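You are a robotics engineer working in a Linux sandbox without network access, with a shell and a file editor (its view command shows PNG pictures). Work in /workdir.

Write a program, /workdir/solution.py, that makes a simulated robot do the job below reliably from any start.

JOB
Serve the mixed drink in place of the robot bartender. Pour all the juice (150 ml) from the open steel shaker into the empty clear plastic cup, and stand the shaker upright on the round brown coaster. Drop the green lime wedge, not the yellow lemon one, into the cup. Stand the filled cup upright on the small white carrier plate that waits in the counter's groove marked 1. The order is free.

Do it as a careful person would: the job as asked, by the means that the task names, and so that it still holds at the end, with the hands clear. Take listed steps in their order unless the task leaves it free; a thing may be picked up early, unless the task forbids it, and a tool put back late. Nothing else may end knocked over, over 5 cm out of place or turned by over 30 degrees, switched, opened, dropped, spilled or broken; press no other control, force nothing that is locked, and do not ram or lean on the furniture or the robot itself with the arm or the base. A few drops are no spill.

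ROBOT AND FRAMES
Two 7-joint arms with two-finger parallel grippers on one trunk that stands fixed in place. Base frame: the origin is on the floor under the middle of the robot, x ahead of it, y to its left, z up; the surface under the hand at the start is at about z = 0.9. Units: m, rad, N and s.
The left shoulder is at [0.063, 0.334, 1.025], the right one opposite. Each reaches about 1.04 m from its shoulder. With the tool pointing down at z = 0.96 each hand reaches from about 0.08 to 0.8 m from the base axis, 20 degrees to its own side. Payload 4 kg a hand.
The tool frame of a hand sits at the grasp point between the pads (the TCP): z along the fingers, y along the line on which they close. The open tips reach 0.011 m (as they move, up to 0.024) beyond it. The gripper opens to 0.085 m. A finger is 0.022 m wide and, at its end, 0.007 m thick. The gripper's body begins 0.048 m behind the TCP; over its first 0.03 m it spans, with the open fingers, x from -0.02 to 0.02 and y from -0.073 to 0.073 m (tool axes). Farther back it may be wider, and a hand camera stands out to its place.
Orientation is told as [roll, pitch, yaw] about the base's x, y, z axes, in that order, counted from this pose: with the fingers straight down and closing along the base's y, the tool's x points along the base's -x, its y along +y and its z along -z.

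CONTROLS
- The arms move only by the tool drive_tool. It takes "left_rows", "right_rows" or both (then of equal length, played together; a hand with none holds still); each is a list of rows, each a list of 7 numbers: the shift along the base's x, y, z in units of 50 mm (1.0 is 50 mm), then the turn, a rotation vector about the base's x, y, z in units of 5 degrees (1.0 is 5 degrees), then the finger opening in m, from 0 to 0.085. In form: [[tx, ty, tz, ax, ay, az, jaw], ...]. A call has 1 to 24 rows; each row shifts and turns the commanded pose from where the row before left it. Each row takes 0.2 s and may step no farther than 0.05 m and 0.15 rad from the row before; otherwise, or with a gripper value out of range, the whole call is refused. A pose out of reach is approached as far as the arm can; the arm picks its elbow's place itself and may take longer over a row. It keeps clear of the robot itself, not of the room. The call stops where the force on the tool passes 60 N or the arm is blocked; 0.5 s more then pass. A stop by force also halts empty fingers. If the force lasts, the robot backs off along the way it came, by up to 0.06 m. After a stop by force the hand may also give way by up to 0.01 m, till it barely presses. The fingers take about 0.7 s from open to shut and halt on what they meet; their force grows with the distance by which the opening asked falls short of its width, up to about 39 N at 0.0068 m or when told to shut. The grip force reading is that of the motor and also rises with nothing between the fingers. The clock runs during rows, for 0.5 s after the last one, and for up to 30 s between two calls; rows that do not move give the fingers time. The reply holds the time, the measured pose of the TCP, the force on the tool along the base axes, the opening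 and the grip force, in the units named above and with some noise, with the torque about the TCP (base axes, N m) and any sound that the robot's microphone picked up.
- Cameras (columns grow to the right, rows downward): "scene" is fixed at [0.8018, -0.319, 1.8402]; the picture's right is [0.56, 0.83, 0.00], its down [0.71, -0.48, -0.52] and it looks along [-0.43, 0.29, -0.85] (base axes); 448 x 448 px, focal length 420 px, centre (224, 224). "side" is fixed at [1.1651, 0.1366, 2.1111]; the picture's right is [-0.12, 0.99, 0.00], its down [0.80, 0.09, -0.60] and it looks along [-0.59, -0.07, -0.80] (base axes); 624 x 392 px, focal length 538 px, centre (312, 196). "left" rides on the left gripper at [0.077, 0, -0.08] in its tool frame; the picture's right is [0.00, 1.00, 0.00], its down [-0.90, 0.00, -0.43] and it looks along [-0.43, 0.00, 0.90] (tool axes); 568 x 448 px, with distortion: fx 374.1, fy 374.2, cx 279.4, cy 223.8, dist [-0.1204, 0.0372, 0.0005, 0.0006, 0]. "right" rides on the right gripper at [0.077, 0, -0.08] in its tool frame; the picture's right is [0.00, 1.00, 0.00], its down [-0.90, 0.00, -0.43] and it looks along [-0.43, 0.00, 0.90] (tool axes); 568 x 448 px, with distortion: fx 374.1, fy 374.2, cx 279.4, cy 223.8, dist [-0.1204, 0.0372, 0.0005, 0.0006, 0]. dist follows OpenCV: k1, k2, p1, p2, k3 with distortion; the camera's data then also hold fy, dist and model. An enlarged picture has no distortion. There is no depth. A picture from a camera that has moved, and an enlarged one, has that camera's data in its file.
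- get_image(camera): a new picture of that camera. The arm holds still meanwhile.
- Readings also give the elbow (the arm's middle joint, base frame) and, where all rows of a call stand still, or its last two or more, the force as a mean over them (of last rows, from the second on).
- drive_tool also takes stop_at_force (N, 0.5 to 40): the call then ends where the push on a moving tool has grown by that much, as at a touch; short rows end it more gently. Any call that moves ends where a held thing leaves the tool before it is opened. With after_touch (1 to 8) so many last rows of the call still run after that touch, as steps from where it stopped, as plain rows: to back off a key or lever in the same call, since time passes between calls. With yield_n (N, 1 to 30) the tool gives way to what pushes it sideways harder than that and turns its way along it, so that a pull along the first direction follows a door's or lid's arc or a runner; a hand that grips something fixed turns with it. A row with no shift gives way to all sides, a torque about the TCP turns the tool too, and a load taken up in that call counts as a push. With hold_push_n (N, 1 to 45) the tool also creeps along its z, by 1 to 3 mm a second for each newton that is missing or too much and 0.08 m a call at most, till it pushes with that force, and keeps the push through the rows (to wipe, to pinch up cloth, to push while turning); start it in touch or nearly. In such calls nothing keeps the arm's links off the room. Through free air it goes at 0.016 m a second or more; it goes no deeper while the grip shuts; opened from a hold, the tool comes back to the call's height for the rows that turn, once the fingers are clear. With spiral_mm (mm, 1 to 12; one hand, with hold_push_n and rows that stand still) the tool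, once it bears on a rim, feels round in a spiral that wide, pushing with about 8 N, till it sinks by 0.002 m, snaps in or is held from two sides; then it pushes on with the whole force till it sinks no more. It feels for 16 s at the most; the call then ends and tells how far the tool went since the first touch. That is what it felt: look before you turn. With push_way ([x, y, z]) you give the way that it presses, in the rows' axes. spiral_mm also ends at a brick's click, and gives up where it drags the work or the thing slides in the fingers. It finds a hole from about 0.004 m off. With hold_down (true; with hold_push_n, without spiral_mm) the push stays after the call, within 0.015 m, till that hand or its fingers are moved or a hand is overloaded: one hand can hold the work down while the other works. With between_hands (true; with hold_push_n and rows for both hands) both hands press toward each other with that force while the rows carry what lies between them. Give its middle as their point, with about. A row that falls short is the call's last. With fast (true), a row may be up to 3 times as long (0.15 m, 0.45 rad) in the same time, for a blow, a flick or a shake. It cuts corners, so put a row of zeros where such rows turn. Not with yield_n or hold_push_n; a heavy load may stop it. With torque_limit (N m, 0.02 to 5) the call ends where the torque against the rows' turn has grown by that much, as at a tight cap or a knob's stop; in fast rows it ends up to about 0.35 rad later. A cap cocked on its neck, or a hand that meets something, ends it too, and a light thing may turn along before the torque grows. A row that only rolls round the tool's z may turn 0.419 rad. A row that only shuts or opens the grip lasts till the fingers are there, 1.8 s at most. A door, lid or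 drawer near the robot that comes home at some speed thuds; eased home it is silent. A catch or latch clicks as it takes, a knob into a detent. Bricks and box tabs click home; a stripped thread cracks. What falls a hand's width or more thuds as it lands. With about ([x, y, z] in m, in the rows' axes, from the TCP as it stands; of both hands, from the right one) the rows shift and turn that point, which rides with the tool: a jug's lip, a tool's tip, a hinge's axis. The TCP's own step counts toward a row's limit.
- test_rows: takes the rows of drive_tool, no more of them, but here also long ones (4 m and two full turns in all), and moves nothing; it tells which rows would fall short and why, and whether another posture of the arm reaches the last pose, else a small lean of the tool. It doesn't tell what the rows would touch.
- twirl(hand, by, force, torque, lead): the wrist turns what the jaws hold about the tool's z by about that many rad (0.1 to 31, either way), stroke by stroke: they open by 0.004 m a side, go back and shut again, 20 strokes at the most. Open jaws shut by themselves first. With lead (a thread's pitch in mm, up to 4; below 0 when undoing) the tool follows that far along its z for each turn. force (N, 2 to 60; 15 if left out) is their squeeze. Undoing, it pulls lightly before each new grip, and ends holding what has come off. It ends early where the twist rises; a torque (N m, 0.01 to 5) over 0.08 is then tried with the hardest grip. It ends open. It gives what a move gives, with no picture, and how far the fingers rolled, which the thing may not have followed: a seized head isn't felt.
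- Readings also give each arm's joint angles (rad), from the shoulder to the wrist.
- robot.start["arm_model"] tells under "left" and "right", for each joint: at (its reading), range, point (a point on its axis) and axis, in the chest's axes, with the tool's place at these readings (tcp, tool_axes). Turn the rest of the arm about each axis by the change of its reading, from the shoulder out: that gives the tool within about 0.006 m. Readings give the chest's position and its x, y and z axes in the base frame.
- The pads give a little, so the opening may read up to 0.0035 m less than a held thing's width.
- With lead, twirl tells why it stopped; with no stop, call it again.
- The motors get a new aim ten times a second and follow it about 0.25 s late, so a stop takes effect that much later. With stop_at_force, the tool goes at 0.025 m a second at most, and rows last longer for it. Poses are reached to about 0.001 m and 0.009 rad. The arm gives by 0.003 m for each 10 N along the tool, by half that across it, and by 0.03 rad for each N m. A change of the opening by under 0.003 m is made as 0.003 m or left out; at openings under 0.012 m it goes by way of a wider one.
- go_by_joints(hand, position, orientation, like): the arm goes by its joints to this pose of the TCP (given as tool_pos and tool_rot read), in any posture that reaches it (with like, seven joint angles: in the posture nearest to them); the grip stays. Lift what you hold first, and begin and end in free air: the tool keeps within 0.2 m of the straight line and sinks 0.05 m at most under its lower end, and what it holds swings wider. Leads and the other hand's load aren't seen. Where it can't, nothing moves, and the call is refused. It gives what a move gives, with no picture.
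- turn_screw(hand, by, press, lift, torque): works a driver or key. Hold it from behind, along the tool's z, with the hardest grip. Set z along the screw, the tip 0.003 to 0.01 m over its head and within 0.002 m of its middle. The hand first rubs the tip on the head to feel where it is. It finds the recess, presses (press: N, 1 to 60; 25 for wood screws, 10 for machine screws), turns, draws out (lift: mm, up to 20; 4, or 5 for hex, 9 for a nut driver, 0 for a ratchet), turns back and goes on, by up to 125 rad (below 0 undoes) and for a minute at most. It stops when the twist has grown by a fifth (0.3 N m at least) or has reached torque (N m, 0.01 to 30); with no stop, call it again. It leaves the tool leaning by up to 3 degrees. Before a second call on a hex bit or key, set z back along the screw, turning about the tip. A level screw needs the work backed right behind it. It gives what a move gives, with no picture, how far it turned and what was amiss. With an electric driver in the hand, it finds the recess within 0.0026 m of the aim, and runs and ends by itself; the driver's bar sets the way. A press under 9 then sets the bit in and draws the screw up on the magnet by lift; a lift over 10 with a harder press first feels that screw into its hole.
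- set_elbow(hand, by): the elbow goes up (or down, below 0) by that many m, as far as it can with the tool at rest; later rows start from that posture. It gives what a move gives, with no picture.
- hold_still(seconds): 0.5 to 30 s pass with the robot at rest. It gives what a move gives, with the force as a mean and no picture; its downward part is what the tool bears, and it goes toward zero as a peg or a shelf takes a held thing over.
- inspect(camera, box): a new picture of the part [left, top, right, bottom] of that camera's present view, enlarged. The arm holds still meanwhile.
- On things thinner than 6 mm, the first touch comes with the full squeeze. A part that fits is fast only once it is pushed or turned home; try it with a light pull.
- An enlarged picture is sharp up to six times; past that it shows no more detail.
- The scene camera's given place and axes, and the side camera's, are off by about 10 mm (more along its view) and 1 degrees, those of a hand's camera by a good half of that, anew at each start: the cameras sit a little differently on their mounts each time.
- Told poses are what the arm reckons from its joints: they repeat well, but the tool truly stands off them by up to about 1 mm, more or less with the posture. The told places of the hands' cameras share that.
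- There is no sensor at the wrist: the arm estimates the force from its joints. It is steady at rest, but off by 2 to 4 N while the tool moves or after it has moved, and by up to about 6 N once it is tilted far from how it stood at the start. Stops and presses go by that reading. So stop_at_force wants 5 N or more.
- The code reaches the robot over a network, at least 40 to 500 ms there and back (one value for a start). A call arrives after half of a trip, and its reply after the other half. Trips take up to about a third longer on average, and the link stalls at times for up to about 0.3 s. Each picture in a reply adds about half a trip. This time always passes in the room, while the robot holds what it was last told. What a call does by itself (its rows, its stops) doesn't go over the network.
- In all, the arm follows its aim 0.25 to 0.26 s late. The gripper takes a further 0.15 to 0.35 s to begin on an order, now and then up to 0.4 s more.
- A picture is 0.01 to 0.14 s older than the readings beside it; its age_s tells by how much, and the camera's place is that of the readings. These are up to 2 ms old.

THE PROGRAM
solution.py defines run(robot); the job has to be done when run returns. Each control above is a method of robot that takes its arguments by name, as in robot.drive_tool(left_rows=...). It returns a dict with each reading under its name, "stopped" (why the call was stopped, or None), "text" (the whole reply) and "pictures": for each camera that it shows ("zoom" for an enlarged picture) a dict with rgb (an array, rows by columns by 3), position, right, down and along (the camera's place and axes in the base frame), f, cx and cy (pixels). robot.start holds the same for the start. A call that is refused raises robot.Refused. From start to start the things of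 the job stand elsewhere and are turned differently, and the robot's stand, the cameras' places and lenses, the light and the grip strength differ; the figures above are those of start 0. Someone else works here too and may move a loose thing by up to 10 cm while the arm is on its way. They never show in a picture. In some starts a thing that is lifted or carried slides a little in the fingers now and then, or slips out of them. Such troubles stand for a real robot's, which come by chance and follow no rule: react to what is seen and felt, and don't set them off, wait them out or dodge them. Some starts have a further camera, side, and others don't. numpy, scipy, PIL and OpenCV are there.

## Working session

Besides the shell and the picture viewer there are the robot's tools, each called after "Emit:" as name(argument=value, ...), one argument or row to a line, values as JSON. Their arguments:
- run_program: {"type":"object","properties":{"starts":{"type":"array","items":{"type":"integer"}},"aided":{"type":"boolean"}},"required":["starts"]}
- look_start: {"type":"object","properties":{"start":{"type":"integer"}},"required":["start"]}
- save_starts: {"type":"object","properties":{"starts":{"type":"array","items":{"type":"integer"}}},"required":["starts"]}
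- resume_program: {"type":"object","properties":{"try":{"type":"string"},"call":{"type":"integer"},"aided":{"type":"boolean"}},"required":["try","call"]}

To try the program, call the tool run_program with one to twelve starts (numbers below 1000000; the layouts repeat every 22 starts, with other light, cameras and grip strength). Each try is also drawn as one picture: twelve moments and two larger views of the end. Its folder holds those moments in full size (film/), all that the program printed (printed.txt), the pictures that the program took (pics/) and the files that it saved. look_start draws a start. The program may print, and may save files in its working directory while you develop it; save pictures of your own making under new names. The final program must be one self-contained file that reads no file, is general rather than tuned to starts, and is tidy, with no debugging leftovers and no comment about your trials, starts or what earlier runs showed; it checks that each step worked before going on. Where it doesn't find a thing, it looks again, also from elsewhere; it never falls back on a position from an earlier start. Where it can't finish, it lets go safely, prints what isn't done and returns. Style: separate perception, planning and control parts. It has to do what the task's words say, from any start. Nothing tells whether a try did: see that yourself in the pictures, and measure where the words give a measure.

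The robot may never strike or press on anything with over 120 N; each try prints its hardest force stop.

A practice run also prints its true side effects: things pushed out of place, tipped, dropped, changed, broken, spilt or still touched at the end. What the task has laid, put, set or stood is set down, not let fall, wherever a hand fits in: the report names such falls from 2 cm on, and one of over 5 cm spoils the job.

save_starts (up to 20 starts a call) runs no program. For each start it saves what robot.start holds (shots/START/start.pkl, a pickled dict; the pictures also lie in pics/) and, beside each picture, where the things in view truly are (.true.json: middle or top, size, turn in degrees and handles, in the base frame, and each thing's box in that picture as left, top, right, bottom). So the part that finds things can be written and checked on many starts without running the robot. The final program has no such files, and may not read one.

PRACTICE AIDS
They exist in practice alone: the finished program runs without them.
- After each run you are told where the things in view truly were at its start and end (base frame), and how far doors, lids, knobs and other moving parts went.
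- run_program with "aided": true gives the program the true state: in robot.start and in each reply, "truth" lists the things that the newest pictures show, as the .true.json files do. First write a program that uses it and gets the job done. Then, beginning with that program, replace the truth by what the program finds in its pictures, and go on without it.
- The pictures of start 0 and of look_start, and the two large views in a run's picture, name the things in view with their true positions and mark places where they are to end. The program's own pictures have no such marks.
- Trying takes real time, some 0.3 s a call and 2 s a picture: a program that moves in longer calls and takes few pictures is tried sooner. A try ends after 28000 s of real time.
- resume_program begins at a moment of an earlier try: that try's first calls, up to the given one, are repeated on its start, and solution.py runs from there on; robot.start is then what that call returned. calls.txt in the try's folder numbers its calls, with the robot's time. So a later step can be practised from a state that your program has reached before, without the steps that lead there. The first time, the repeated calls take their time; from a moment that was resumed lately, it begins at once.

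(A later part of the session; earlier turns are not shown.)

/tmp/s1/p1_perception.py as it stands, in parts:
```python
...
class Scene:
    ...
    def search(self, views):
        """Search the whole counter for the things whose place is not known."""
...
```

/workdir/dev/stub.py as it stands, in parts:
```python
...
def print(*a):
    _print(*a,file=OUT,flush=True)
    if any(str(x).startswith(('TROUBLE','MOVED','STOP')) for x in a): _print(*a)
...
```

```bash
cd /workdir; cat src/p2_planning.py src/p3_control.py
```

```text
# ======================================================================================================
# Planning
# ======================================================================================================

Route = namedtuple("Route", "legs cost note", defaults=(0.0, None))
Plan = namedtuple("Plan", "legs cost note joints")


class ArmModel:
    """Kinematics of one arm, for many postures at once."""

    def __init__(self, model, chest):
        self.rest = np.array(model["at"])
        self.low, self.high = np.array(model["range"]).T
        self.points = carried(chest, model["point"])
        self.axes = unit(np.array(model["axis"]) @ chest[:3, :3].T)
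        self.tool = chest @ frame(Rotation.from_matrix(np.array(model["tool_axes"]).T).as_matrix(), model["tcp"])
        self.shoulder = self.points[1]

    def forward(self, joints):
        """Tool poses, joint points and joint axes for rows of joint angles."""
        link = np.tile(np.eye(4), (len(joints), 1, 1))
        points, axes = [], []
        for point, axis, angles in zip(self.points, self.axes, (joints - self.rest).T):
            points.append(link[:, :3, :3] @ point + link[:, :3, 3])
            axes.append(link[:, :3, :3] @ axis)
            link = link @ turn(axis, angles)
            link[:, :3, 3] = points[-1] - link[:, :3, :3] @ point
        return link @ self.tool, np.stack(points, 1), np.stack(axes, 1)

    def step(self, joints, goals):
        """Follow the tool to nearby poses with the least joint motion, as the arm itself does."""
        for _ in range(3):
            tool, points, axes = self.forward(joints)
            error = np.hstack([goals[:, :3, 3] - tool[:, :3, 3], 0.3 * turn_between(tool, goals)])
            rates = np.concatenate([np.cross(axes, tool[:, None, :3, 3] - points), 0.3 * axes], 2)
            normal = rates.transpose(0, 2, 1) @ rates + 1e-4 * np.eye(6)
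            joints = joints + (rates @ np.linalg.solve(normal, error[..., None]))[..., 0]
        return joints, points, length(error)


def hand_balls(jaw):
    """Balls (x, y, z, radius) that cover the gripper, its camera and the wrist, in the tool frame."""
    balls = [(0.08, 0, -0.101, 0.022), (-0.04, 0, -0.095, 0.018), (-0.04, 0, -0.113, 0.018), (0, 0, -0.07, 0.025)]
    balls += [(0, 0, z, 0.043) for z in np.arange(-0.125, -WRIST, -0.04)]
    for side in (-1, 1):
        balls += [(0, side * (jaw / 2 + 0.004), 0.012, 0.012), (0, side * (jaw / 2 + 0.012), -0.025, 0.02),
                  (0, side * 0.05, -0.065, 0.023), (0.063, side * 0.028, -0.155, 0.024)]
    return np.array(balls)


def load_balls(name, hold):
    """Balls that cover a held thing, in the tool frame."""
    if name not in VESSELS:
        return np.c_[carried(hold, [(x, 0, 0.012) for x in (-0.018, 0, 0.018)]), np.full(3, 0.012)]
    vessel, ring = VESSELS[name], heading(np.arange(8) * 45 * DEG)
    points = [ring * (np.interp(z, [0, vessel.height], [vessel.foot, vessel.rim]) - 0.008) + z * Z
              for z in np.linspace(0.012, vessel.height - 0.012, 4)]
    if name == "shaker":
        points += [carried(LID, ring * LID_RADIUS), carried(CLIP, [CLIP_LENGTH * Z])]
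    points = carried(hold, np.vstack(points))
    return np.c_[points, np.full(len(points), 0.012)]


def arm_solids(model, joints):
    """Cylinders that cover an arm at rest."""
    (tool,), (points,), _ = model.forward(np.array([joints]))
    tip, palm, flange = carried(tool, [FINGERTIP * Z, -0.05 * Z, -0.17 * Z])
    return [Cylinder(points[1], points[3], 0.07), Cylinder(points[3], points[5], 0.07),
            Cylinder(points[5] - 0.05 * tool[:3, 2], tip, 0.06), Cylinder(flange, palm, 0.1)]


def gap(points, obstacles):
    """The distance of points from the nearest obstacle."""
    nearest = np.full(points.shape[:-1], 1.0)
    for start, end, radius in obstacles:
        offset = points - (start + end) / 2
        along = offset @ unit(end - start)
        out = np.sqrt(np.maximum(np.einsum("...i,...i", offset, offset) - along ** 2, 0)) - radius
        over = np.abs(along) - length(end - start) / 2
        distance = np.hypot(np.maximum(out, 0), np.maximum(over, 0)) + np.minimum(np.maximum(out, over), 0)
        nearest = np.minimum(nearest, distance)
    return nearest


def feasible(model, joints, routes, balls, obstacles, target):
    """Plans for the routes that the arm can follow within its joint limits and clear of the obstacles.

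    The target is what the route leads to: it counts as an obstacle on the first leg alone.
    """
    if not routes:
        return []
    paths = [np.concatenate(route.legs) for route in routes]
    sizes, first_legs = np.array([(len(path), len(route.legs[0])) for path, route in zip(paths, routes)]).T
    radii = np.r_[balls[:, 3], np.full(8, 0.052)]
    postures, history = np.tile(joints, (len(paths), 1)), []
    travel, slack, room = np.zeros(len(paths)), np.ones(len(paths)), np.ones(len(paths))
    strain, alive = np.zeros(len(paths)), np.ones(len(paths), bool)
    for index in range(sizes.max()):
        going = np.flatnonzero(alive & (sizes > index))
        if not len(going):
            break
        goals = np.array([paths[k][index] for k in going])
        reached, points, miss = model.step(postures[going], goals)
        links = [points[:, a] + share * (points[:, a + 2] - points[:, a])
                 for a, shares in ((1, (0.5, 0.75, 1)), (3, (0.2, 0.4, 0.6, 0.8, 1))) for share in shares]
        centres = np.concatenate([carried(goals, balls[:, :3]), np.stack(links, 1)], 1)
        over_counter = centres[..., 2] - COUNTER_Z + np.where(radii > 0.015, 0, 0.04)
        from_target = gap(centres, target) + (index >= first_legs[going, None])
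        room[going] = (np.minimum.reduce([gap(centres, obstacles), over_counter, from_target]) - radii).min(1)
        slack[going] = np.minimum(reached - model.low, model.high - reached).min(1)
        if index == 0:
            least_slack, least_room = min(0.02, slack[0] - 0.02), min(0.006, room[0] - 0.003)
        jump = np.abs(reached - postures[going]).max(1)
        alive[going] = (miss < 0.002) & (jump < 0.6) & (slack[going] > least_slack) & (room[going] > least_room)
        tight = np.maximum(1 - slack[going] / 0.25, 0) ** 2 + np.maximum(1 - room[going] / 0.04, 0) ** 2
        strain[going] = np.maximum(strain[going], min(index / 5, 1) * tight + np.maximum(jump - 0.3, 0))
        travel[going] += jump
        postures[going] = reached
        history.append(postures.copy())
    twist, history = np.abs(postures[:, 2]), np.array(history)
    costs = np.array([route.cost for route in routes]) + 2 * strain + 0.1 * travel + 0.5 * twist
    return ranked(Plan(routes[k].legs, costs[k], routes[k].note, history[np.cumsum([*map(len, routes[k].legs)]) - 1, k])
                  for k in np.flatnonzero(alive))


def ranked(plans):
    return sorted(plans, key=lambda plan: plan.cost)


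def after(stance, plan, leg=-1, **changes):
    """The stance at the end of one leg of a plan."""
    return stance._replace(pose=plan.legs[leg][-1], joints=plan.joints[leg], **changes)


def yaw_and_lean(pose):
    """Split a tool's orientation into a turn about the vertical and a lean (a level rotation vector) after it."""
    lean = unit(np.cross(-Z, pose[:3, 2])) * np.arccos(np.clip(-pose[2, 2], -1, 1))
    return bearing(Rotation.from_rotvec(-lean).apply(-pose[:3, 0])), lean


def glide(start, goal, laps=0, rise=0.0, swerve=0.0, loaded=False):
    """Tool poses from start to goal, arching up by rise and aside by swerve, with so many extra whole turns.

    A loaded hand's lean turns with it, which keeps a vessel upright; an empty hand's lean changes directly.
    """
    (yaw0, lean0), (yaw1, lean1) = yaw_and_lean(start), yaw_and_lean(goal)
    yaw1 = yaw0 + wrapped(yaw1 - yaw0) + 2 * np.pi * laps
    way = goal[:3, 3] - start[:3, 3]
    extent = max((length(way) + 2 * rise + abs(swerve)) / 0.025, (abs(yaw1 - yaw0) + length(lean1 - lean0)) / 0.12)
    time = np.linspace(0, 1, int(extent) + 3)
    share = eased(time)[:, None]
    yaws = yaw0 + eased(time) * (yaw1 - yaw0)
    if loaded:
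        lean0, lean1 = turn(Z, yaws - yaw0)[:, :3, :3] @ lean0, turn(Z, yaws - yaw1)[:, :3, :3] @ lean1
    poses = frame(Rotation.from_rotvec(lean0 + share * (lean1 - lean0)).as_matrix()) @ turn(Z, yaws) @ FINGERS_DOWN
    swing = WRIST * (poses[:, :3, 2] - start[:3, 2] - share * (goal[:3, 2] - start[:3, 2])) * (1, 1, 0)
    arch = np.sin(np.pi * time)[:, None] * rise * Z + np.sin(np.pi * share) * swerve * unit(np.cross(Z, way))
    poses[:, :3, 3] = start[:3, 3] + share * way + swing + arch
    return poses


def line(start, goal, steps=None):
    """Tool poses on the straight way from start to goal."""
    way, twist = goal[:3, 3] - start[:3, 3], turn_between(start, goal)
    share = np.linspace(0, 1, (steps or int(max(length(way) / 0.02, length(twist) / 0.1)) + 1) + 1)
    return frame(turn(twist, share)[:, :3, :3] @ start[:3, :3], start[:3, 3] + share[:, None] * way)


def raised(pose, height):
    return shift(height * Z) @ pose


def wall_grip(vessel, angle, facing, lean, depth):
    """The tool's pose in a vessel's frame for a pinch of its wall, leaning along the wall toward the camera."""
    on_wall = turn(Z, angle) @ shift([vessel.wall, 0, vessel.height - depth]) @ turn(Y, vessel.taper)
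    return on_wall @ turn(Z, facing * 90 * DEG) @ FINGERS_DOWN @ turn(Y, -lean)


def over_cup(tool, hold, cup):
    """The tool's pose, shifted so that the lowest point of the tilted shaker's rim hangs just over the cup."""
    shaker = tool @ hold
    axis, tilt = shaker[:3, 2], tilt_of(shaker) / DEG
    lip = shaker[:3, 3] + SHAKER.height * axis + SHAKER.rim * unit(axis[2] * axis - Z)
    behind = np.interp(tilt, [60, 90, 110], [0.017, 0.014, 0.005]) * unit(axis * (1, 1, 0))
    above = (CUP.height + np.interp(tilt, [55, 75], [0.045, 0.025])) * Z
    return shift(cup[:3, 3] + above - behind - lip) @ tool


def viewing_pose(target, distance, azimuth, elevation, roll):
    """The tool's pose that shows a target in the hand's picture above the fingers."""
    eye = shift(target) @ turn(Z, azimuth) @ turn(Y, 90 * DEG - elevation) @ shift(distance * Z)
    return eye @ turn(Z, roll) @ FINGERS_DOWN @ turn(Y, 18 * DEG) @ shift(-HAND_CAMERA)


Stance = namedtuple("Stance", "hand pose joints jaw load hold")
Grasp = namedtuple("Grasp", "grip standoff cost spout", defaults=(None,))
POURING_TILTS = np.array([55, 68, 77, 86, 95, 108]) * DEG
OPENING = {"shaker": 0.032, "cup": 0.03, "lime": 0.048}
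LIFT, DRAW = 0.045, 0.06
EASY_POSTURE = np.array([-0.42, 0.0, 0.52, 1.28, 0.0, 1.6])


def grasps_of(name):
    """Ways to take a thing: the tool's pose in the thing's frame, and a pose to look and close in from."""
    if name == "shaker":
        sides = ((254 * DEG, 1, 97 * DEG, 0.0), (106 * DEG, -1, 266 * DEG, 0.3))
        grips = [(wall_grip(SHAKER, angle, facing, lean * DEG, 0.028), cost + lean / 7, spout)
                 for (angle, facing, spout, cost), lean in product(sides, (0, 7, 15, 25))]
        standoffs = ((shift([0.02, 0, -0.11]) @ turn(Y, -8 * DEG), 0), (shift(-0.08 * Z), 1.5))
        return [Grasp(grip, grip @ standoff, cost + poor_sight, spout)
                for (grip, cost, spout), (standoff, poor_sight) in product(grips, standoffs)]
    if name == "cup":
        grips = [(wall_grip(CUP, angle * DEG, facing, lean * DEG, 0.002), lean / 10)
                 for angle, facing, lean in product(range(0, 360, 30), (1, -1), (0, 20))]
        return [Grasp(grip, grip @ shift([-0.01, 0, -0.085]), cost) for grip, cost in grips]
    slants = [(pitch, roll, 0, 0) for pitch, roll in product((0, -15, 15, -30, 30), (0, -10, 10))]
    slants += [(0, 0, yaw, along) for yaw, along in product((0, -20, 20), (0, -0.011, 0.011)) if yaw or along]
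    grips = [(shift([along, 0, 0.012]) @ turn(Z, (end + yaw) * DEG) @ FINGERS_DOWN @ turn(Y, pitch * DEG)
              @ turn(X, roll * DEG) @ shift(-(0.011 + 0.00017 * abs(pitch) + 0.0003 * abs(roll)) * Z),
              abs(pitch) / 25 + abs(roll) / 4 + abs(yaw) / 20 + abs(along) / 0.008)
             for end, (pitch, roll, yaw, along) in product((0, 180), slants)]
    return [Grasp(grip, raised(grip, 0.085), cost) for grip, cost in grips]


def closing_in(pose, grasp):
    """Tool poses from a grasp's standoff to its grip, the last part along the fingers."""
    before = pose @ grasp.grip @ shift(-DRAW * Z)
    return np.concatenate([line(pose @ grasp.standoff, before), line(before, pose @ grasp.grip)[1:]])


class Planner:
    """Chooses grasps, viewpoints and ways among the things on the counter."""

    def __init__(self, start):
        chest = frame(np.array(start["chest axes"]).T, start["chest position"])
        self.models = {hand: ArmModel(start["arm_model"][hand], chest) for hand in HANDS}
        self.trunk = [Cylinder(model.shoulder - 0.3 * Z, model.shoulder + 0.05 * Z, 0.06)
                      for model in self.models.values()]
        self.trunk.append(Cylinder(*carried(chest, [(-0.07, 0, -0.3), (-0.07, 0, 1)]), 0.06))

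    def solids_of(self, stance):
        """Cylinders that cover an arm and what it holds."""
        load = solids(stance.load, stance.pose @ stance.hold) if stance.load else []
        return arm_solids(self.models[stance.hand], stance.joints) + load

    def within_reach(self, hand, pose):
        return 0.25 < length(carried(pose, [-WRIST * Z])[0] - self.models[hand].shoulder) < 0.725

    def reach(self, stance, goals, obstacles, target=()):
        """Plans, best first, that each lead to the beginning of one of the goal routes and on along it."""
        balls = hand_balls(stance.jaw)
        if stance.load:
            balls = np.vstack([balls, load_balls(stance.load, stance.hold)])
        yaw, plans = yaw_and_lean(stance.pose)[0], []
        for detours in (grid((0, 0.07, 0.15), [0]), grid((0.03, 0.1, 0.22), (-0.22, -0.11, 0.11, 0.22))):
            routes = []
            for goal, laps, (rise, swerve) in product(goals, (-1, 0, 1), detours):
                first = goal.legs[0][0]
                twist = wrapped(yaw_and_lean(first)[0] - yaw) + 2 * np.pi * laps
                if abs(stance.joints[6] - SIDE[stance.hand] * twist) < 4.8:
                    way = glide(stance.pose, first, laps, rise, swerve, stance.load in VESSELS)
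                    exposure = 4 * (rise + abs(swerve)) if stance.load else 0
                    routes.append(Route([way, *goal.legs], goal.cost + exposure, goal.note))
            plans = ranked(plans + feasible(self.models[stance.hand], stance.joints, routes, balls,
                                            obstacles + self.trunk, target))
            if plans and plans[0].cost < min(goal.cost for goal in goals) + 2:
                break
        return ranked({id(plan.legs[1]): plan for plan in reversed(plans)}.values())

    def withdraw(self, stance, obstacles):
        """Short straight ways for an empty hand, away from what is close to it."""
        model = self.models[stance.hand]
        across = unit(np.cross(stance.pose[:3, 3] - model.shoulder, Z))
        routes = []
        for angle, rise, lean in product(np.arange(12) * 30 * DEG, (0.05, 0.02), (0, 8, 16)):
            goal = frame(turn(across, lean * DEG)[:3, :3] @ stance.pose[:3, :3],
                         stance.pose[:3, 3] + 0.04 * heading(angle) + rise * Z)
            routes.append(Route([line(stance.pose, goal, 5)]))
        return feasible(model, stance.joints, routes, hand_balls(stance.jaw), obstacles + self.trunk, ())

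    def rest(self, stance, obstacles):
        """To the arm's own side, out of the way of the other arm and of the cameras."""
        side = SIDE[stance.hand]
        if stance.load:
            poses = [shift([0.42, side * y, 1.02]) @ turn(Z, yaw) @ inverse(stance.hold)
                     for y, yaw in product((0.66, 0.76), np.arange(12) * 30 * DEG)]
        else:
            poses = [shift([x, side * y, 1.24]) @ turn(heading((90 + side * 45) * DEG), -lean * DEG)
                     @ turn(Z, side * yaw * DEG) @ FINGERS_DOWN
                     for (x, y), lean, yaw in product(((0.3, 0.66), (0.18, 0.7)), (10, 25), (110, 160, 210))]
        return self.reach(stance, [Route([pose[None]]) for pose in poses], obstacles)

    def untwist(self, stance):
        """The easy posture for an arm at rest and its tool's pose, if the arm has twisted far out of it."""
        if np.abs(stance.joints[:6] - EASY_POSTURE).max() < 0.7:
            return None
        joints = np.r_[EASY_POSTURE, np.clip(stance.joints[6], -2, 2)]
        return self.models[stance.hand].forward(joints[None])[0][0], joints

    def look(self, stance, points, distances, elevations, obstacles, screens=(), shunned=()):
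        """To where the hand's camera sees the points past the screens, turned otherwise than in shunned poses."""
        goals = []
        for distance, azimuth, elevation in product(distances, np.arange(12) * 30 * DEG, elevations):
            for roll in (180, 90, 0, 270) if elevation < 85 else (180,):
                pose = viewing_pose(points.mean(0), distance, azimuth, elevation * DEG, roll * DEG)
                if self.within_reach(stance.hand, pose):
                    rays = points + np.linspace(0.03, 1, 30)[:, None, None] * (carried(pose, [HAND_CAMERA]) - points)
                    hidden = (gap(rays, screens).min(0) < 0).mean()
                    alike = sum(max(0, 1 - length(turn_between(pose, other)) / 2.2) for other in shunned)
                    goals.append(Route([pose[None]], 8 * hidden + 4 * alike))
        return self.reach(stance, ranked(goals)[:80], obstacles)

    def take(self, stance, name, pose, obstacles):
        """To the standoff of one of the grasps, in to its grip and up again."""
        goals = [Route([closing_in(pose, grasp), line(pose @ grasp.grip, raised(pose @ grasp.grip, LIFT))],
                       grasp.cost, grasp)
                 for grasp in grasps_of(name) if self.within_reach(stance.hand, pose @ grasp.grip)]
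        return self.reach(stance._replace(jaw=OPENING[name]), goals, obstacles, solids(name, pose))

    def put(self, stance, spots, obstacles):
        """With a load to where the camera sees one of the spots past it, then over the spot, down and off."""
        aside = np.sign(stance.hold[1, 3]) * {"shaker": 0.15, "cup": 0.04, "lime": 0}[stance.load]
        goals = []
        for spot, yaw, share in product(spots, np.arange(18) * 20 * DEG, (1, 0)):
            down = shift(spot) @ turn(Z, yaw) @ inverse(stance.hold)
            over = raised(down, 0.035)
            standoff = shift(0.025 * Z + share * np.array([-0.045, aside]) @ unit(down[:3, :2].T * (1, 1, 0))) @ over
            if self.within_reach(stance.hand, down):
                legs = [line(standoff, over), line(over, down), line(down, down @ shift(-DRAW * Z))]
                goals.append(Route(legs, 1.5 * (1 - share), (spot, yaw)))
        return self.reach(stance, goals, obstacles)

    def drop(self, stance, cup, obstacles):
        """With the lime to above the cup, and down into its mouth."""
        across = unit(np.cross(cup[:3, 3] - self.models[stance.hand].shoulder, Z))
        goals = []
        for yaw, lean in product(np.arange(12) * 30 * DEG, (0, 12, 24)):
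            inside = (shift(cup[:3, 3] + (CUP.height - 0.013 + 0.0005 * lean) * Z) @ turn(across, lean * DEG)
                      @ turn(Z, yaw) @ FINGERS_DOWN @ shift(-0.015 * Z))
            over = raised(inside, 0.05)
            goals.append(Route([line(raised(over @ shift(-0.025 * X), 0.025), over), line(over, inside)], lean / 15))
        return self.reach(stance, goals, obstacles, solids("cup", cup))

    def pour(self, stance, cup, spout, obstacles):
        """With the shaker to above the cup, leaning but short of pouring, then down and through the tilts."""
        goals = []
        for direction in np.arange(36) * 10 * DEG:
            stages = [np.array([over_cup(turn(Z, direction) @ tilt @ turn(Z, -spout) @ inverse(stance.hold),
                                         stance.hold, cup) for tilt in turn(Y, np.linspace(first, last, 4))])
                      for first, last in zip(POURING_TILTS, POURING_TILTS[1:])]
            if self.within_reach(stance.hand, stages[0][0]) and self.within_reach(stance.hand, stages[-1][-1]):
                goals.append(Route([line(raised(stages[0][0], 0.07), stages[0][0]), *stages]))
        return self.reach(stance, goals, obstacles, solids("cup", cup))

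# ======================================================================================================
# Control
# ======================================================================================================

Pace = namedtuple("Pace", "shift turn")
BRISK, STEADY, GENTLE = Pace(0.045, 0.14), Pace(0.03, 0.1), Pace(0.012, 0.04)
ROWS_PER_CALL = 24


class Trouble(Exception):
    """A step did not work out."""


def attempt(action, *arguments):
    """Do something. Tells the trouble that stopped it, if any."""
    try:
        action(*arguments)
    except Trouble as trouble:
        return trouble
    return None


class Body:
    """The robot's arms and cameras, with their newest readings."""

    def __init__(self, robot):
        self.robot = robot
        self.readings = dict(robot.start)
        self.jaw = {hand: JAW_OPEN for hand in HANDS}
        self.aim = {hand: self.pose(hand) for hand in HANDS}

    def call(self, control, **arguments):
        try:
            reply = getattr(self.robot, control)(**arguments)
        except self.robot.Refused as refusal:
            raise Trouble(f"{control} was refused: {refusal}") from refusal
        self.readings.update(reply)
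        return reply

    def pose(self, hand):
        rotation = Rotation.from_euler("xyz", self.readings[f"{hand}_tool_rot"]).as_matrix()
        return frame(rotation, self.readings[f"{hand}_tool_pos"]) @ FINGERS_DOWN

    def joints(self, hand):
        return np.array(self.readings[f"{hand}_joint angles"])

    def width(self, hand):
        return self.readings[f"{hand}_width"]

    def squeeze(self, hand):
        return self.readings[f"{hand}_gripper_force"]

    def holds(self, hand):
        """Whether something keeps the fingers from closing."""
        return self.width(hand) > 0.0022 and self.squeeze(hand) > 1.5

    def wait(self, seconds):
        self.call("hold_still", seconds=seconds)

    def rows(self, hand, poses):
        """The argument that leads a tool through poses, one a row."""
        before = np.concatenate([[self.aim[hand]], poses[:-1]])
        rows = np.c_[(poses[:, :3, 3] - before[:, :3, 3]) / 0.05, turn_between(before, poses) / (5 * DEG),
                     np.full(len(poses), self.jaw[hand])]
        return {f"{hand}_rows": rows.tolist()}

    def manages(self, hand, path):
        """Whether the robot's own test finds that the arm can follow a path."""
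        poses = path[np.unique(np.linspace(1, len(path) - 1, ROWS_PER_CALL).round().astype(int))]
        return not self.call("test_rows", **self.rows(hand, poses)).get(f"{hand} hand would fall short")

    def play(self, hand, poses, **options):
        """Drive through poses in one call. Tells why it was stopped, if it was."""
        stopped = self.call("drive_tool", **self.rows(hand, poses), **options)["stopped"]
        pose = self.pose(hand)
        if length(pose[:3, 3] - poses[-1, :3, 3]) > 0.012 or length(turn_between(pose, poses[-1])) > 4 * DEG:
            stopped = stopped or "it fell short"
        self.aim[hand] = pose if stopped else poses[-1]
        return stopped

    def follow(self, hand, path, pace):
        """Drive along a path, easing in and out of each call, and make sure that the tool gets there."""
        shifts, twists = np.diff(path[:, :3, 3], axis=0), turn_between(path[:-1], path[1:])
        clock = np.r_[0, np.cumsum(np.maximum(length(shifts) / pace.shift, length(twists) / pace.turn) + 1e-6)]
        calls = int(np.ceil((clock[-1] + 3) / (ROWS_PER_CALL - 3)))
        rows = int(np.ceil(min(clock[-1] / calls + 3, 4 * clock[-1])))
        speeds = np.minimum(np.minimum(np.arange(1, rows + 1), np.arange(rows, 0, -1)), 4)
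        for call in range(calls):
            spots = np.interp(clock[-1] * (call + np.cumsum(speeds) / speeds.sum()) / calls, clock, range(len(path)))
            index = np.minimum(spots.astype(int), len(path) - 2)
            part = (spots - index)[:, None]
            poses = frame(Rotation.from_rotvec(part * twists[index]).as_matrix() @ path[index, :3, :3],
                          path[index, :3, 3] + part * shifts[index])
            stopped = self.play(hand, poses)
            if stopped:
                raise Trouble(f"the {hand} arm was stopped: {stopped}")

    def move(self, hand, goal, pace=GENTLE):
        self.follow(hand, line(self.aim[hand], goal), pace)

    def assume(self, hand, pose, joints):
        """Go by the joints to a posture, given with its tool's pose."""
        orientation = Rotation.from_matrix((pose @ FINGERS_DOWN)[:3, :3]).as_euler("xyz")
        self.call("go_by_joints", hand=hand, position=pose[:3, 3].tolist(), orientation=orientation.tolist(),
                  like=joints.tolist())
        self.aim[hand] = self.pose(hand)

    def feel(self, hand, goal, force, step=0.0025):
        """Creep toward a pose until the tool meets that much resistance. Tells whether it did."""
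        start = self.aim[hand]
        rows = min(int(length(goal[:3, 3] - start[:3, 3]) / step) + 1, ROWS_PER_CALL)
        return bool(self.play(hand, line(start, goal, rows)[1:], stop_at_force=force))

    def grip(self, hand, opening):
        self.jaw[hand] = float(np.clip(opening, 0, JAW_OPEN))
        self.play(hand, self.aim[hand][None])

    def picture(self, camera):
        return self.call("get_image", camera=camera)["pictures"][camera]
```

```bash
cd /workdir; ls runs/021_start107; sed -n 1,400p runs/021_start107/out.txt | cut -c1-220 | awk '$1>=85 && $1<=260' | head -150
```

```text
calls.txt
film
film.png
log.pkl
out.txt
pics
printed.txt
solution.py
87 travel left rest/find_way/examine/pour 13 [0.5, 0.5]
89 travel right find_way/examine/pour 34 [0.1, 0.1]
92 travel right rest/find_way/close_in/bring/stand 12 [0.5, 0.5]
94 travel left find_way/close_in/bring/stand 6 [3.3, 3.3]
98 held shaker slide 20 swing -5 tilt 2 err [  2.  -3. -12.] true tilt 1 0.0044
98 note coaster [0.702 0.318 0.9  ] 0 1.6 4 err [ 1.3 -0.9] 0
98 travel left find_way/close_in/bring/stand 0 []
98 NOWAY left find_way/close_in/bring/stand
98 travel left rest/find_way/close_in/bring/stand 13 [1.2, 1.3]
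100 travel left find_way/close_in/bring/stand 0 []
100 NOWAY left find_way/close_in/bring/stand
100 TROUBLE the left arm has no clear way to the coaster
100 travel left find_way/let_go 30 [0.7, 0.7]
105 held shaker slide 23 swing -3 tilt 2 err [ 1. -1. -1.] true tilt 2 0.0039
107 stop stopped in row 12 (left hand): the force on the tool changed by as muc
108 held shaker slide 23 swing -3 tilt 0 err [ 1. -1. -0.] true tilt 0 0.0039
110 travel left back_off/set_down/let_go 63 [0.2, 0.2]
112 travel left find_way/examine/take/stand 37 [0.3, 0.3]
115 note coaster [0.702 0.318 0.9  ] 0 1.5 4 err [ 1.3 -0.5] 0
115 note lemon [0.753 0.148 0.9  ] 91 4.9 4 err [-2.7 -2.4] -179
115 travel left find_way/examine/take/stand 32 [0.3, 0.3]
118 note shaker [0.433 0.02  0.9  ] 133 1.9 2 err [0.6 0.8] 0
118 travel left find_way/examine/take/stand 20 [0.8, 1.2]
122 note shaker [0.433 0.02  0.9  ] 132 2.0 3 err [1.2 0.1] -1
122 note plate [ 0.51  -0.268  0.886] -7 4.6 4 err [-0.6  2.2] 0
122 travel left find_way/close_in/pick/take/stand 3 [5.1, 5.3]
126 note shaker [0.432 0.019 0.9  ] 133 1.0 4 err [-0.1 -0.7] 0
131 held shaker slide 0 swing 0 tilt 1 err [ 0. -0.  1.] true tilt 1 0.0048
131 travel left find_way/close_in/bring/stand 7 [2.4, 2.4]
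135 held shaker slide -2 swing -1 tilt 1 err [ 2. -1.  2.] true tilt 0 0.0048
135 travel right watch/close_in/bring/stand 26 [0.2, 0.3]
138 note lemon [0.754 0.147 0.9  ] 91 4.2 4 err [-2.4 -3.1] -179
140 held shaker slide -4 swing -2 tilt 2 err [ 2. -1.  6.] true tilt 1 0.0048
142 stop stopped in row 10 (left hand): the force on the tool changed by as muc
143 held shaker slide -5 swing -2 tilt 1 err [ 2. -1.  6.] true tilt 2 0.0048
144 held shaker slide -5 swing -2 tilt 1 err [ 2. -1.  7.] true tilt 2 0.0048
146 stop stopped in row 8 (left hand): the force on the tool changed by as much
147 held shaker slide -4 swing -2 tilt 0 err [ 2. -2.  6.] true tilt 2 0.0048
148 held shaker slide -4 swing -2 tilt 0 err [ 2. -2.  6.] true tilt 2 0.0048
150 stop stopped in row 8 (left hand): the force on the tool changed by as much
151 held shaker slide -3 swing -2 tilt 0 err [ 2. -2.  6.] true tilt 2 0.0048
152 held shaker slide -3 swing -2 tilt 0 err [ 2. -2.  6.] true tilt 2 0.0048
154 stop stopped in row 9 (left hand): the force on the tool changed by as much
155 held shaker slide -3 swing -2 tilt 0 err [ 3. -1.  5.] true tilt 2 0.0048
156 TROUBLE the shaker does not come to stand
156 travel right rest/find_way/let_go 12 [0.5, 0.5]
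158 travel left find_way/let_go 32 [0.2, 0.3]
162 held shaker slide -1 swing -1 tilt 2 err [ 2. -1.  2.] true tilt 3 0.0048
164 stop stopped in row 10 (left hand): the force on the tool changed by as muc
165 held shaker slide -2 swing -1 tilt 0 err [ 3. -1.  3.] true tilt 1 0.0048
167 travel left back_off/set_down/let_go 60 [0.2, 0.2]
169 travel left find_way/examine/take/stand 15 [0.2, 0.3]
172 note plate [ 0.511 -0.27   0.886] -8 1.7 4 err [ 0.4 -0.2] -1
172 travel left find_way/examine/take/stand 18 [0.5, 0.5]
175 note plate [ 0.512 -0.271  0.886] -8 1.6 4 err [ 0.8 -0.7] -1
175 travel left find_way/examine/take/stand 51 [0.3, 0.3]
178 note cup [0.477 0.172 0.9  ] 0 1.6 4 err [ 0.7 -1.9] 0
178 travel left find_way/close_in/pick/take/stand 6 [2.8, 2.9]
181 note cup [0.476 0.172 0.9  ] 0 1.2 4 err [ 0.4 -1.6] 0
186 held cup slide 0 swing 0 tilt 0 err [-1. -1. -1.] true tilt 1 0.0071
186 travel left find_way/close_in/bring/stand 3 [2.6, 3.0]
189 held cup slide -2 swing -1 tilt 0 err [ 0. -2.  1.] true tilt 1 0.0071
189 note plate [ 0.512 -0.27   0.886] -8 1.3 4 err [ 1.1 -0.3] -1
191 held cup slide -2 swing -1 tilt 0 err [ 0. -2.  1.] true tilt 1 0.0071
193 stop stopped in row 11 (left hand): the force on the tool changed by as muc
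194 held cup slide -4 swing -1 tilt 1 err [ 0. -2.  2.] true tilt 0 0.0071
196 travel left back_off/set_down/stand 62 [0.1, 0.1]
198 travel left find_way/examine/stand 19 [0.1, 0.1]
201 note plate [ 0.513 -0.27   0.886] -9 1.7 4 err [0.5 0.1] -2
201 note cup [ 0.513 -0.27   0.886] 20 1.3 2 err [ 0.9 -1. ] 20
201 travel left find_way/examine/take/stand 36 [0.2, 0.2]
204 note coaster [0.703 0.318 0.9  ] 0 1.7 4 err [-0.1  2.1] 0
204 note lemon [0.753 0.148 0.9  ] 92 6.7 4 err [-2.7 -1.6] -178
204 travel left find_way/examine/take/stand 31 [0.1, 0.1]
207 note shaker [0.43  0.022 0.9  ] -61 1.9 2 err [ 1.2 -0.2] -1
207 travel left find_way/examine/take/stand 31 [0.3, 0.4]
211 note shaker [0.431 0.022 0.9  ] -60 1.9 3 err [ 1.5 -0.4] 0
211 travel left find_way/close_in/pick/take/stand 3 [1.8, 2.5]
214 note shaker [0.431 0.021 0.9  ] -60 1.3 4 err [ 2.4 -1. ] 0
219 held shaker slide -2 swing 0 tilt 1 err [ 2. -1.  3.] true tilt 1 0.0044
219 travel left find_way/close_in/bring/stand 7 [1.7, 1.7]
222 held shaker slide 1 swing -1 tilt 0 err [ 2. -2.  6.] true tilt 2 0.0044
222 travel right watch/close_in/bring/stand 28 [0.2, 0.2]
225 note lemon [0.754 0.149 0.9  ] 90 4.2 4 err [-1.6 -0.7] -180
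227 held shaker slide 1 swing -1 tilt 1 err [ 2. -2.  5.] true tilt 2 0.0044
229 stop stopped in row 8 (left hand): the force on the tool changed by as much
230 held shaker slide 5 swing 0 tilt 1 err [ 2. -1.  7.] true tilt 2 0.0044
231 held shaker slide 5 swing 0 tilt 1 err [ 2. -1.  7.] true tilt 2 0.0044
233 stop stopped in row 6 (left hand): the force on the tool changed by as much
234 held shaker slide 5 swing 0 tilt 1 err [ 2. -1.  6.] true tilt 3 0.0044
235 held shaker slide 5 swing 0 tilt 1 err [ 2. -1.  6.] true tilt 3 0.0044
237 stop stopped in row 9 (left hand): the force on the tool changed by as much
238 held shaker slide 6 swing 0 tilt 1 err [ 2. -1.  6.] true tilt 2 0.0044
239 held shaker slide 6 swing 0 tilt 1 err [ 2. -1.  6.] true tilt 2 0.0044
241 stop stopped in row 9 (left hand): the force on the tool changed by as much
242 held shaker slide 7 swing 0 tilt 0 err [ 2. -2.  6.] true tilt 2 0.0044
243 TROUBLE the shaker does not come to stand
243 travel right rest/find_way/let_go 12 [0.5, 0.5]
245 travel left find_way/let_go 36 [0.2, 0.3]
249 held shaker slide 7 swing 0 tilt 1 err [ 3. -2.  6.] true tilt 3 0.0044
251 stop stopped in row 8 (left hand): the force on the tool changed by as much
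252 held shaker slide 8 swing 0 tilt 1 err [ 2. -1.  3.] true tilt 3 0.0044
254 travel left back_off/set_down/let_go 58 [0.1, 0.1]
256 travel left find_way/examine/take/stand 37 [0.1, 0.1]
259 note coaster [0.704 0.317 0.9  ] 0 1.5 4 err [-0.8  0.9] 0
259 travel left find_way/examine/take/stand 35 [0.1, 0.2]
```

```bash
cd /workdir; cat > /tmp/st.py <<'E'
import glob,re,numpy as np
R={'shaker':[], 'cup':[]}
for f in sorted(glob.glob('runs/0[12]*/out.txt')):
    if int(f.split('/')[1][:3])<15: continue
    L=open(f).read().splitlines()
    for a,b in zip(L,L[1:]):
        if ' stop stopped' in a and ' held ' in b:
            m=re.search(r'held (\w+) slide (\S+) .*err \[(.*?)\]',b)
            e=[float(x) for x in m.group(3).split()]
            R[m.group(1)].append((f.split('/')[1],e))
for k,v in R.items():
    e=np.array([x[1] for x in v]); print(k,len(e),'z sorted',np.sort(e[:,2]).astype(int).tolist()); print(' xy max',np.sort(np.hypot(e[:,0],e[:,1]))[-8:].round(1))
E
python3 /tmp/st.py; cat src/p1_perception.py
```

```text
shaker 49 z sorted [-7, -4, -3, -2, -2, -2, -2, -1, -1, -1, -1, -1, -1, 0, 0, 0, 0, 0, 1, 1, 1, 1, 1, 1, 2, 2, 3, 3, 3, 3, 3, 3, 4, 4, 4, 4, 5, 5, 5, 5, 5, 6, 6, 6, 6, 6, 6, 6, 7]
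 xy max [2.8 2.8 2.8 2.8 3.2 3.2 3.2 3.2]
cup 35 z sorted [-3, -3, -3, -3, -2, -2, -2, -2, -2, -2, -2, -2, -1, -1, -1, -1, -1, -1, -1, -1, 0, 0, 0, 0, 0, 0, 1, 1, 1, 1, 1, 2, 2, 2, 3]
 xy max [1.4 1.4 2.  2.2 2.2 3.2 5.1 6.1]


# ======================================================================================================
# Perception
# ======================================================================================================

WORK_MIDDLE, WORK_REACH = np.array([0.48, 0.08]), np.array([0.4, 0.62])
YAWS = np.arange(-180, 180) * DEG


def blurred(image, sigma):
    return cv2.GaussianBlur(image, (0, 0), sigma)


class View:
    """A picture freed of distortion, with its camera's place and maps of its edges, colours and clear parts."""

    def __init__(self, picture, mounting=None):
        axes = Rotation.from_matrix(np.c_[picture["right"], picture["down"], picture["along"]]).as_matrix()
        self.place = frame(axes, picture["position"]) @ (np.eye(4) if mounting is None else mounting)
        self.eye, self.slack = self.place[:3, 3], (1.5 if mounting is None else 0.3) * DEG
        self.focal, border = picture["f"], 24
        lens = np.array([[self.focal, 0, picture["cx"]], [0, picture.get("fy", self.focal), picture["cy"]], Z])
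        self.centre = lens[:2, 2] + border
        plain = np.array([[self.focal, 0, self.centre[0]], [0, self.focal, self.centre[1]], Z])
        rgb = np.asarray(picture["rgb"], np.float32)
        maps = cv2.initUndistortRectifyMap(lens, np.array(picture.get("dist", np.zeros(5))), None, plain,
                                           (rgb.shape[1] + 2 * border, rgb.shape[0] + 2 * border), cv2.CV_32F)
        self.clear = cv2.remap(np.ones(rgb.shape[:2], np.float32), *maps, cv2.INTER_NEAREST)
        self.rgb = blurred(np.maximum(cv2.remap(rgb, *maps, cv2.INTER_CUBIC, borderMode=cv2.BORDER_REFLECT), 0), 1.0)

        # Edges are kept by their doubled angle, so that steps and thin lines of either contrast count alike.
        rows, columns = np.gradient(self.rgb, axis=(0, 1))
        doubled = np.dstack([(columns ** 2 - rows ** 2).sum(2), 2 * (columns * rows).sum(2)])
        energy = blurred((columns ** 2 + rows ** 2).sum(2), 2.0)
        self.edges = blurred(doubled, 1.0) / (energy + 1.5 * np.median(energy) + 0.05)[..., None]
        self.rough_edges = blurred(self.edges, 2.5)

    def pixels(self, points):
        local = (points - self.eye) @ self.place[:3, :3]
        return np.clip(self.centre + self.focal * local[..., :2] / np.maximum(local[..., 2:], 1e-6), -9999, 9999)

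    def on_level(self, pixels, z):
        """Where the rays through pixels meet a level plane."""
        rays = np.c_[(pixels - self.centre) / self.focal, np.ones(len(pixels))] @ self.place[:3, :3].T
        return (self.eye + rays * (z - self.eye[2]) / np.minimum(rays[:, 2:], -0.01))[:, :2]

    def spread(self, point):
        """How far off this view may place a point of known height."""
        return self.slack * length(self.eye - point) ** 2 / max(self.eye[2] - point[2], 0.01)

    def sample(self, image, points):
        """An image's values where it shows the points, which come in rows."""
        return cv2.remap(image, self.pixels(points).astype(np.float32), None, cv2.INTER_LINEAR)

    def past(self, screens):
        """This view with the parts left out that some cylinders cover."""
        view = copy(self)
        view.clear = self.clear.copy()
        for start, end, radius in screens:
            across = heading(np.arange(16) * 22.5 * DEG) @ np.linalg.svd([end - start])[2][::-1]
            points = (np.linspace(start, end, 8)[:, None] + radius * across).reshape(-1, 3)
            points = points[(points - self.eye) @ self.place[:3, 2] > 0.01]
            if len(points):
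                cv2.fillConvexPoly(view.clear, cv2.convexHull(self.pixels(points).astype(np.int32)), 0)
        return view

    def fit(self, poses, outline, rough=False):
        """For each pose, how well the picture's edges run along the outline: about 1 if they do, else about 0."""
        first, second = carried(poses, outline[:, 0]), carried(poses, outline[:, 1])
        across, down = np.moveaxis(unit(self.pixels(second) - self.pixels(first)), -1, 0)
        edges = self.sample(self.rough_edges if rough else self.edges, (first + second) / 2)
        clear = self.sample(self.clear, first)
        agreement = clear * (edges[..., 0] * (down ** 2 - across ** 2) - edges[..., 1] * 2 * across * down)
        return agreement.sum(1) / np.sqrt(len(outline) * np.maximum(clear.sum(1), 0.3 * len(outline)))

    def tinted(self, name):
        """Where the picture has a thing's colour, judged against the counter's."""
        tones = np.log(self.rgb + 6) @ np.float32([[1, 0, 0], [-1, 1, 1], [0, -1, 0]])
        counter = grid(np.arange(0.26, 0.8, 0.015), np.arange(-0.5, 0.7, 0.015), [COUNTER_Z])[None]
        shown = self.sample(tones, counter)[self.sample(self.clear, counter) > 0.9]
        red, yellow, light = np.moveaxis(tones - np.median(shown if len(shown) > 9 else tones.reshape(-1, 3), 0), -1, 0)
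        coloured, green = (yellow > 0.18) & (light > -1.4), red < 0.07 - 0.11 * yellow
        tints = {"lime": coloured & green,
                 "lemon": coloured & ~green & (red < 0.3) & (red < 0.38 * yellow),
                 "coaster": coloured & (red > 0.38 * yellow) & (red < 0.36) & (yellow < 0.6),
                 "juice": coloured & (red > 0.3) & (yellow > 0.45),
                 "shaker": light < -0.55}
        return np.float32(tints[name]) * self.clear

    def tinted_share(self, name, points):
        """For rows of points, the share of those in clear view that have a thing's colour."""
        shown = np.maximum(self.sample(self.clear, points).sum(1), 0.15 * points.shape[1])
        return self.sample(self.tinted(name), points).sum(1) / shown


def ring(radius, z, count, first=0, last=360):
    """An arc as an outline. An outline is a row of short dashes, each given by its two ends."""
    angles = first + (last - first) * (np.arange(count)[:, None] + (0.45, 0.55)) / count
    return heading(angles * DEG) * radius + z * Z


def stroke(start, end, count):
    """A straight edge as an outline."""
    return start + (np.arange(count)[:, None, None] + [[0.45], [0.55]]) / count * np.subtract(end, start)


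def mirrored(*outlines):
    return np.vstack([*outlines, np.vstack(outlines) * (1, -1, 1)])


def disc(radius, z):
    return np.vstack([ring(share * radius, z, count)[:, 0] for share, count in ((0.4, 5), (0.85, 11))])


def climb(merit, guess, steps):
    """The nearest peak of a function that rates rows of parameters, and its height."""
    moves = grid(*[(0, -1, 1)] * len(guess)) * steps
    for scale in (1, 0.5, 0.25):
        for _ in range(8):
            merits = merit(guess + scale * moves)
            guess = guess + scale * moves[np.argmax(merits)]
            if np.argmax(merits) == 0:
                break
    return guess, merits.max()


def peaks(merit, rows, steps, count):
    """Some peaks of a function and their heights, climbed from rows that rate best roughly and lie well apart."""
    merits = np.concatenate([merit(part, rough=True) for part in np.array_split(rows, len(rows) // 4000 + 1)])
    for _ in range(count):
        guess = rows[np.argmax(merits)]
        merits[length((rows - guess) / steps) < 6] = -np.inf
        yield climb(merit, guess, steps)


def highest(rated):
    return max(rated, key=lambda pair: pair[1])


def mounting_of(view, tool):
    """How a hand's camera sits off its told place, judged by where it shows the open fingers, and how surely."""
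    inner, outer, near, far, tip, heel = 0.0424, 0.05, 0.0099, -0.0105, 0.0092, -0.0259
    pads = mirrored(stroke((near, inner + 0.001, tip), (near, outer - 0.001, tip), 8),
                    stroke((near - 0.002, inner, tip), (far + 0.005, inner, tip + 0.0013), 10),
                    stroke((far, inner, tip - 0.005), (far, inner, heel + 0.002), 16),
                    stroke((near, outer, tip - 0.001), (near, outer, heel + 0.001), 12),
                    stroke((near, inner + 0.003, heel), (near, outer - 0.001, heel), 4))

    def mountings(rows):
        return shift(rows[..., :3]) @ turn(Z, rows[..., 3])

    def merit(rows, rough=False):
        return view.fit(view.place @ inverse(view.place @ mountings(rows)) @ tool, pads, rough)

    rows = grid(span(0.018, 0.001), span(0.018, 0.001), span(0.03, 0.0025), [0])
    best, quality = highest(peaks(merit, rows, [0.0003, 0.0003, 0.0007, 0.2 * DEG], 6))
    return mountings(best), quality


# A round thing is placed by its core, which looks the same however it is turned. Its marks tell the turn,
# and its face has its colour.
CORES = {
    "shaker": np.vstack([ring(SHAKER.rim, 0.156, 40), ring(SHAKER.foot, 0.0025, 16)]),
    "cup": np.vstack([ring(CUP.rim, 0.091, 36), ring(0.0405, 0.077, 16), ring(0.025, 0.0025, 14)]),
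    "coaster": ring(COASTER_RADIUS + 0.0005, 0.004, 40),
    "plate": np.vstack([ring(PLATE_RADIUS, 0.001, 20, 75, 285),
                        ring(0.0402, PLATE_DEPTH, 20, 95, 265),  # the groove's end
                        ring(0.055, 0.0165, 14, -33, 33)]),  # the carrier's guard
}
MARKS = {
    "shaker": np.vstack([carried(LID, ring(LID_RADIUS - 0.001, 0, 32)),
                         carried(LID, mirrored(stroke((-0.056, 0.0118, 0), (-0.069, 0.0118, 0), 2),
                                               stroke((-0.07, 0, 0), (-0.07, 0.011, 0), 2))),  # the lid's tab
                         carried(CLIP, mirrored(stroke((0, 0.0077, 0.006), (0, 0.0077, 0.038), 10)))]),
    "plate": mirrored(stroke((0, 0.0403, 0), (0.12, 0.0403, 0), 6),  # the groove's sides
                      stroke((-0.166, 0.0052, 0), (-0.135, 0.0052, 0), 6),  # the stem of the 1
                      stroke((-0.1762, 0, 0), (-0.1762, 0.017, 0), 3)) + PLATE_DEPTH * Z,  # its foot
}
FACES = {"shaker": disc(SHAKER.rim, SHAKER.height), "coaster": disc(COASTER_RADIUS, COASTER_HEIGHT)}

# spread: how far off the spot may be. turns: how much speaks for each of the YAWS.
Sighting = namedtuple("Sighting", "spot spread turns")


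def find_round(view, name, middle, reach, level):
    """The best match of a round thing in a patch of the counter, and how well it fits."""
    core = CORES[name]
    top = level + core[..., 2].max()
    pixel = length(view.eye - (*np.clip(view.eye[:2], middle - reach, middle + reach), top)) / view.focal

    def poses(spots):
        return shift(np.c_[spots, np.full(len(spots), level)])

    def likely(spots):
        spots = spots[view.sample(view.clear, carried(poses(spots), core[::4, 0])).mean(1) > 0.4]
        if name in FACES and len(spots):
            return spots[view.tinted_share(name, carried(poses(spots), FACES[name])) > 0.5]
        return spots

    patch = middle + grid(*(span(extent, max(3.5 * pixel, 0.002)) for extent in reach))
    candidates = np.vstack([likely(part) for part in np.array_split(patch, len(patch) // 30000 + 1)])
    if not len(candidates):
        return None, 0.0
    spot, quality = highest(peaks(lambda spots, rough=False: view.fit(poses(spots), core, rough),
                                  candidates, [1.5 * pixel] * 2, 5))
    turns = view.fit(poses([spot]) @ turn(Z, YAWS), MARKS[name]) if name in MARKS else np.zeros_like(YAWS)
    if name == "plate":
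        quality = 0.36 * (quality + turns.max())
    return Sighting(spot, view.spread((*spot, top)), turns), quality


def find_wedge(view, name, middle, reach, level):
    """The best blob of a wedge's colour in a patch of the counter, and how near it comes to a wedge's size."""
    z = level + WEDGE_HEIGHT / 2
    blobs, _ = ndimage.label(ndimage.binary_opening(ndimage.binary_closing(view.tinted(name), iterations=2)))
    rated = [(None, 0.0)]
    for label in np.flatnonzero(np.bincount(blobs.ravel())[1:] > 30) + 1:
        points = view.on_level(np.argwhere(blobs == label)[:, ::-1], z)
        axes = np.linalg.eigh(np.cov(points.T))[1]
        low, high = np.percentile(points @ axes, (1, 99), axis=0)
        sizes, spot = np.maximum(high - low, 0.001) / (0.024, 0.052), axes @ (low + high) / 2
        if (np.abs(spot - middle) < reach).all():
            sighting = Sighting(spot, 2 * view.spread((*spot, z)), np.cos(2 * (YAWS - bearing(axes[:, 1]))))
            rated.append((sighting, 1.2 * np.minimum(sizes, 1 / sizes).prod()))
    return highest(rated)


def shows_juice(view, cup):
    return view.tinted_share("juice", carried(cup, disc(0.028, 0.045))[None])[0] > 0.25


def shows_held_lime(view, tool):
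    return view.tinted_share("lime", carried(tool, grid(span(0.02, 0.004), span(0.004, 0.004), [0.014]))[None])[0] > 0.15


def hold_of(view, name, tool, grip, before):
    """How a pinched vessel sits in the fingers now, in which it may have slid and swung, and how surely."""
    vessel, pads, eye = VESSELS[name], shift(0.006 * Z), carried(grip @ inverse(tool), [view.eye])[0]
    rims = {"shaker": [ring(SHAKER.rim + 0.001, 0.1565, 60)], "cup": [ring(CUP.rim, 0.091, 48), ring(0.0405, 0.077, 30)]}
    edge = np.arccos(min((vessel.foot + (vessel.rim - vessel.foot) * eye[2] / vessel.height) / length(eye[:2]), 1))
    flank = stroke(vessel.foot * heading(edge), vessel.rim * heading(edge) + vessel.height * Z, 14)[:10]
    body = mirrored(flank, ring(vessel.foot, 0.002, 12, 0, edge / DEG))
    outline = np.vstack([*rims[name], carried(turn(Z, bearing(eye)), body)])

    def holds(rows):
        return pads @ turn(Y, rows[..., 1]) @ turn(X, rows[..., 2]) @ shift(rows[..., :1] * Z) @ inverse(grip @ pads)

    def merit(rows, rough=False):
        moved = length(holds(rows)[:, :3, 3] - before[:3, 3])
        doubt = 0.02 * (rows[:, 2] / (2 * DEG)) ** 2 + np.minimum(20 * moved, 0.12)
        return view.fit(tool @ holds(rows), outline, rough) - doubt

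    rows = grid(np.arange(-0.008, 0.04, 0.0015), span(20, 1) * DEG, span(4.5, 1.5) * DEG)
    best, quality = highest(peaks(merit, rows, [0.0006, 0.4 * DEG, 0.4 * DEG], 5))
    return holds(best), quality


class Scene:
    """Where the things stand, pieced together from what the views have shown."""

    THINGS = ("shaker", "coaster", "plate", "lime", "lemon", "cup")
    SURE, FAIR = 0.6, 0.45

    def __init__(self):
        self.places = {}
        self.sightings = {name: [] for name in self.THINGS}

    def knows(self, name):
        return bool(self.sightings.get(name))

    def doubt(self, name):
        """The thing has to be searched for anew. Until then its last place is still kept clear of."""
        self.sightings[name] = []

    def remove(self, name):
        """The thing is no longer on the counter."""
        del self.sightings[name], self.places[name]

    def expect(self, name, pose):
        self.places[name] = pose
        self.sightings[name] = [Sighting(pose[:2, 3], 0.006, np.cos(YAWS - bearing(pose[:3, 0])))]

    def level(self, name, spot):
        """The height at which a thing stands if it is at this spot."""
        base, reach, height = {"shaker": ("coaster", COASTER_RADIUS, COASTER_HEIGHT),
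                               "cup": ("plate", 0.015, -PLATE_DEPTH), "lime": ("cup", CUP.foot, 0.008)}.get(name, (None, 0, 0))
        if base in self.places and length(self.places[base][:2, 3] - spot) < reach:
            return COUNTER_Z + height
        return COUNTER_Z - (PLATE_DEPTH if name == "plate" else 0)

    def screens(self, name, view):
        """Cylinders that cover what could hide a thing or be taken for it."""
        for other, pose in self.places.items():
            beneath = name in self.places and apart(pose, self.places[name]) < 0.04
            if other == name or other in WEDGES or (name, other) == ("lime", "cup") or beneath and other not in VESSELS:
                continue
            for solid in solids(other, pose) or [rod(pose, 0, 0.01, COASTER_RADIUS)] * (name != "lime"):
                yield solid._replace(radius=solid.radius + min(view.spread(pose[:3, 3]), 0.025))

    def search(self, views):
        """Search the whole counter for the things whose place is not known."""
        for name in [name for name in self.THINGS if self.sightings.get(name) == []]:
            find, level = find_wedge if name in WEDGES else find_round, self.level(name, np.zeros(2))
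            sighting, quality = highest(find(view.past(self.screens(name, view)), name, WORK_MIDDLE, WORK_REACH, level)
                                        for view in views)
            if quality > self.SURE:
                self.note(name, sighting)

    def track(self, view):
        """Look for the known things round their last places. Tells which of them the view shows."""
        seen = set()
        for name in filter(self.knows, self.THINGS):
            find, last = find_wedge if name in WEDGES else find_round, self.places[name][:3, 3]
            if view.spread(last) > 0.006:
                continue
            sighting, quality = find(view.past(self.screens(name, view)), name, last[:2], np.full(2, 0.12), last[2])
            if quality < self.FAIR:
                continue
            spread = min(old.spread for old in self.sightings[name])
            in_place = length(sighting.spot - last[:2]) < 0.006 + 2 * (sighting.spread + spread)
            if in_place or quality > self.SURE:
                seen.add(name)
                if not in_place or sighting.spread < 1.8 * spread:
                    self.note(name, sighting)
        return seen

    def note(self, name, sighting):
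        """Add a sighting to the earlier ones that agree with it."""
        agreeing = [old for old in self.sightings[name][-3:]
                    if length(old.spot - sighting.spot) < 0.003 + 1.5 * (old.spread + sighting.spread)]
        self.sightings[name] = agreeing + [sighting]
        spots, spreads, turns = map(np.array, zip(*self.sightings[name]))
        spot = np.average(spots, 0, spreads ** -2)
        as_before = np.cos(YAWS - bearing(self.places.get(name, np.eye(4))[:3, 0]))
        yaw = YAWS[np.argmax(np.average(turns, 0, 1 / spreads) + 0.01 * as_before)]
        self.places[name] = shift((*spot, self.level(name, spot))) @ turn(Z, yaw)
```

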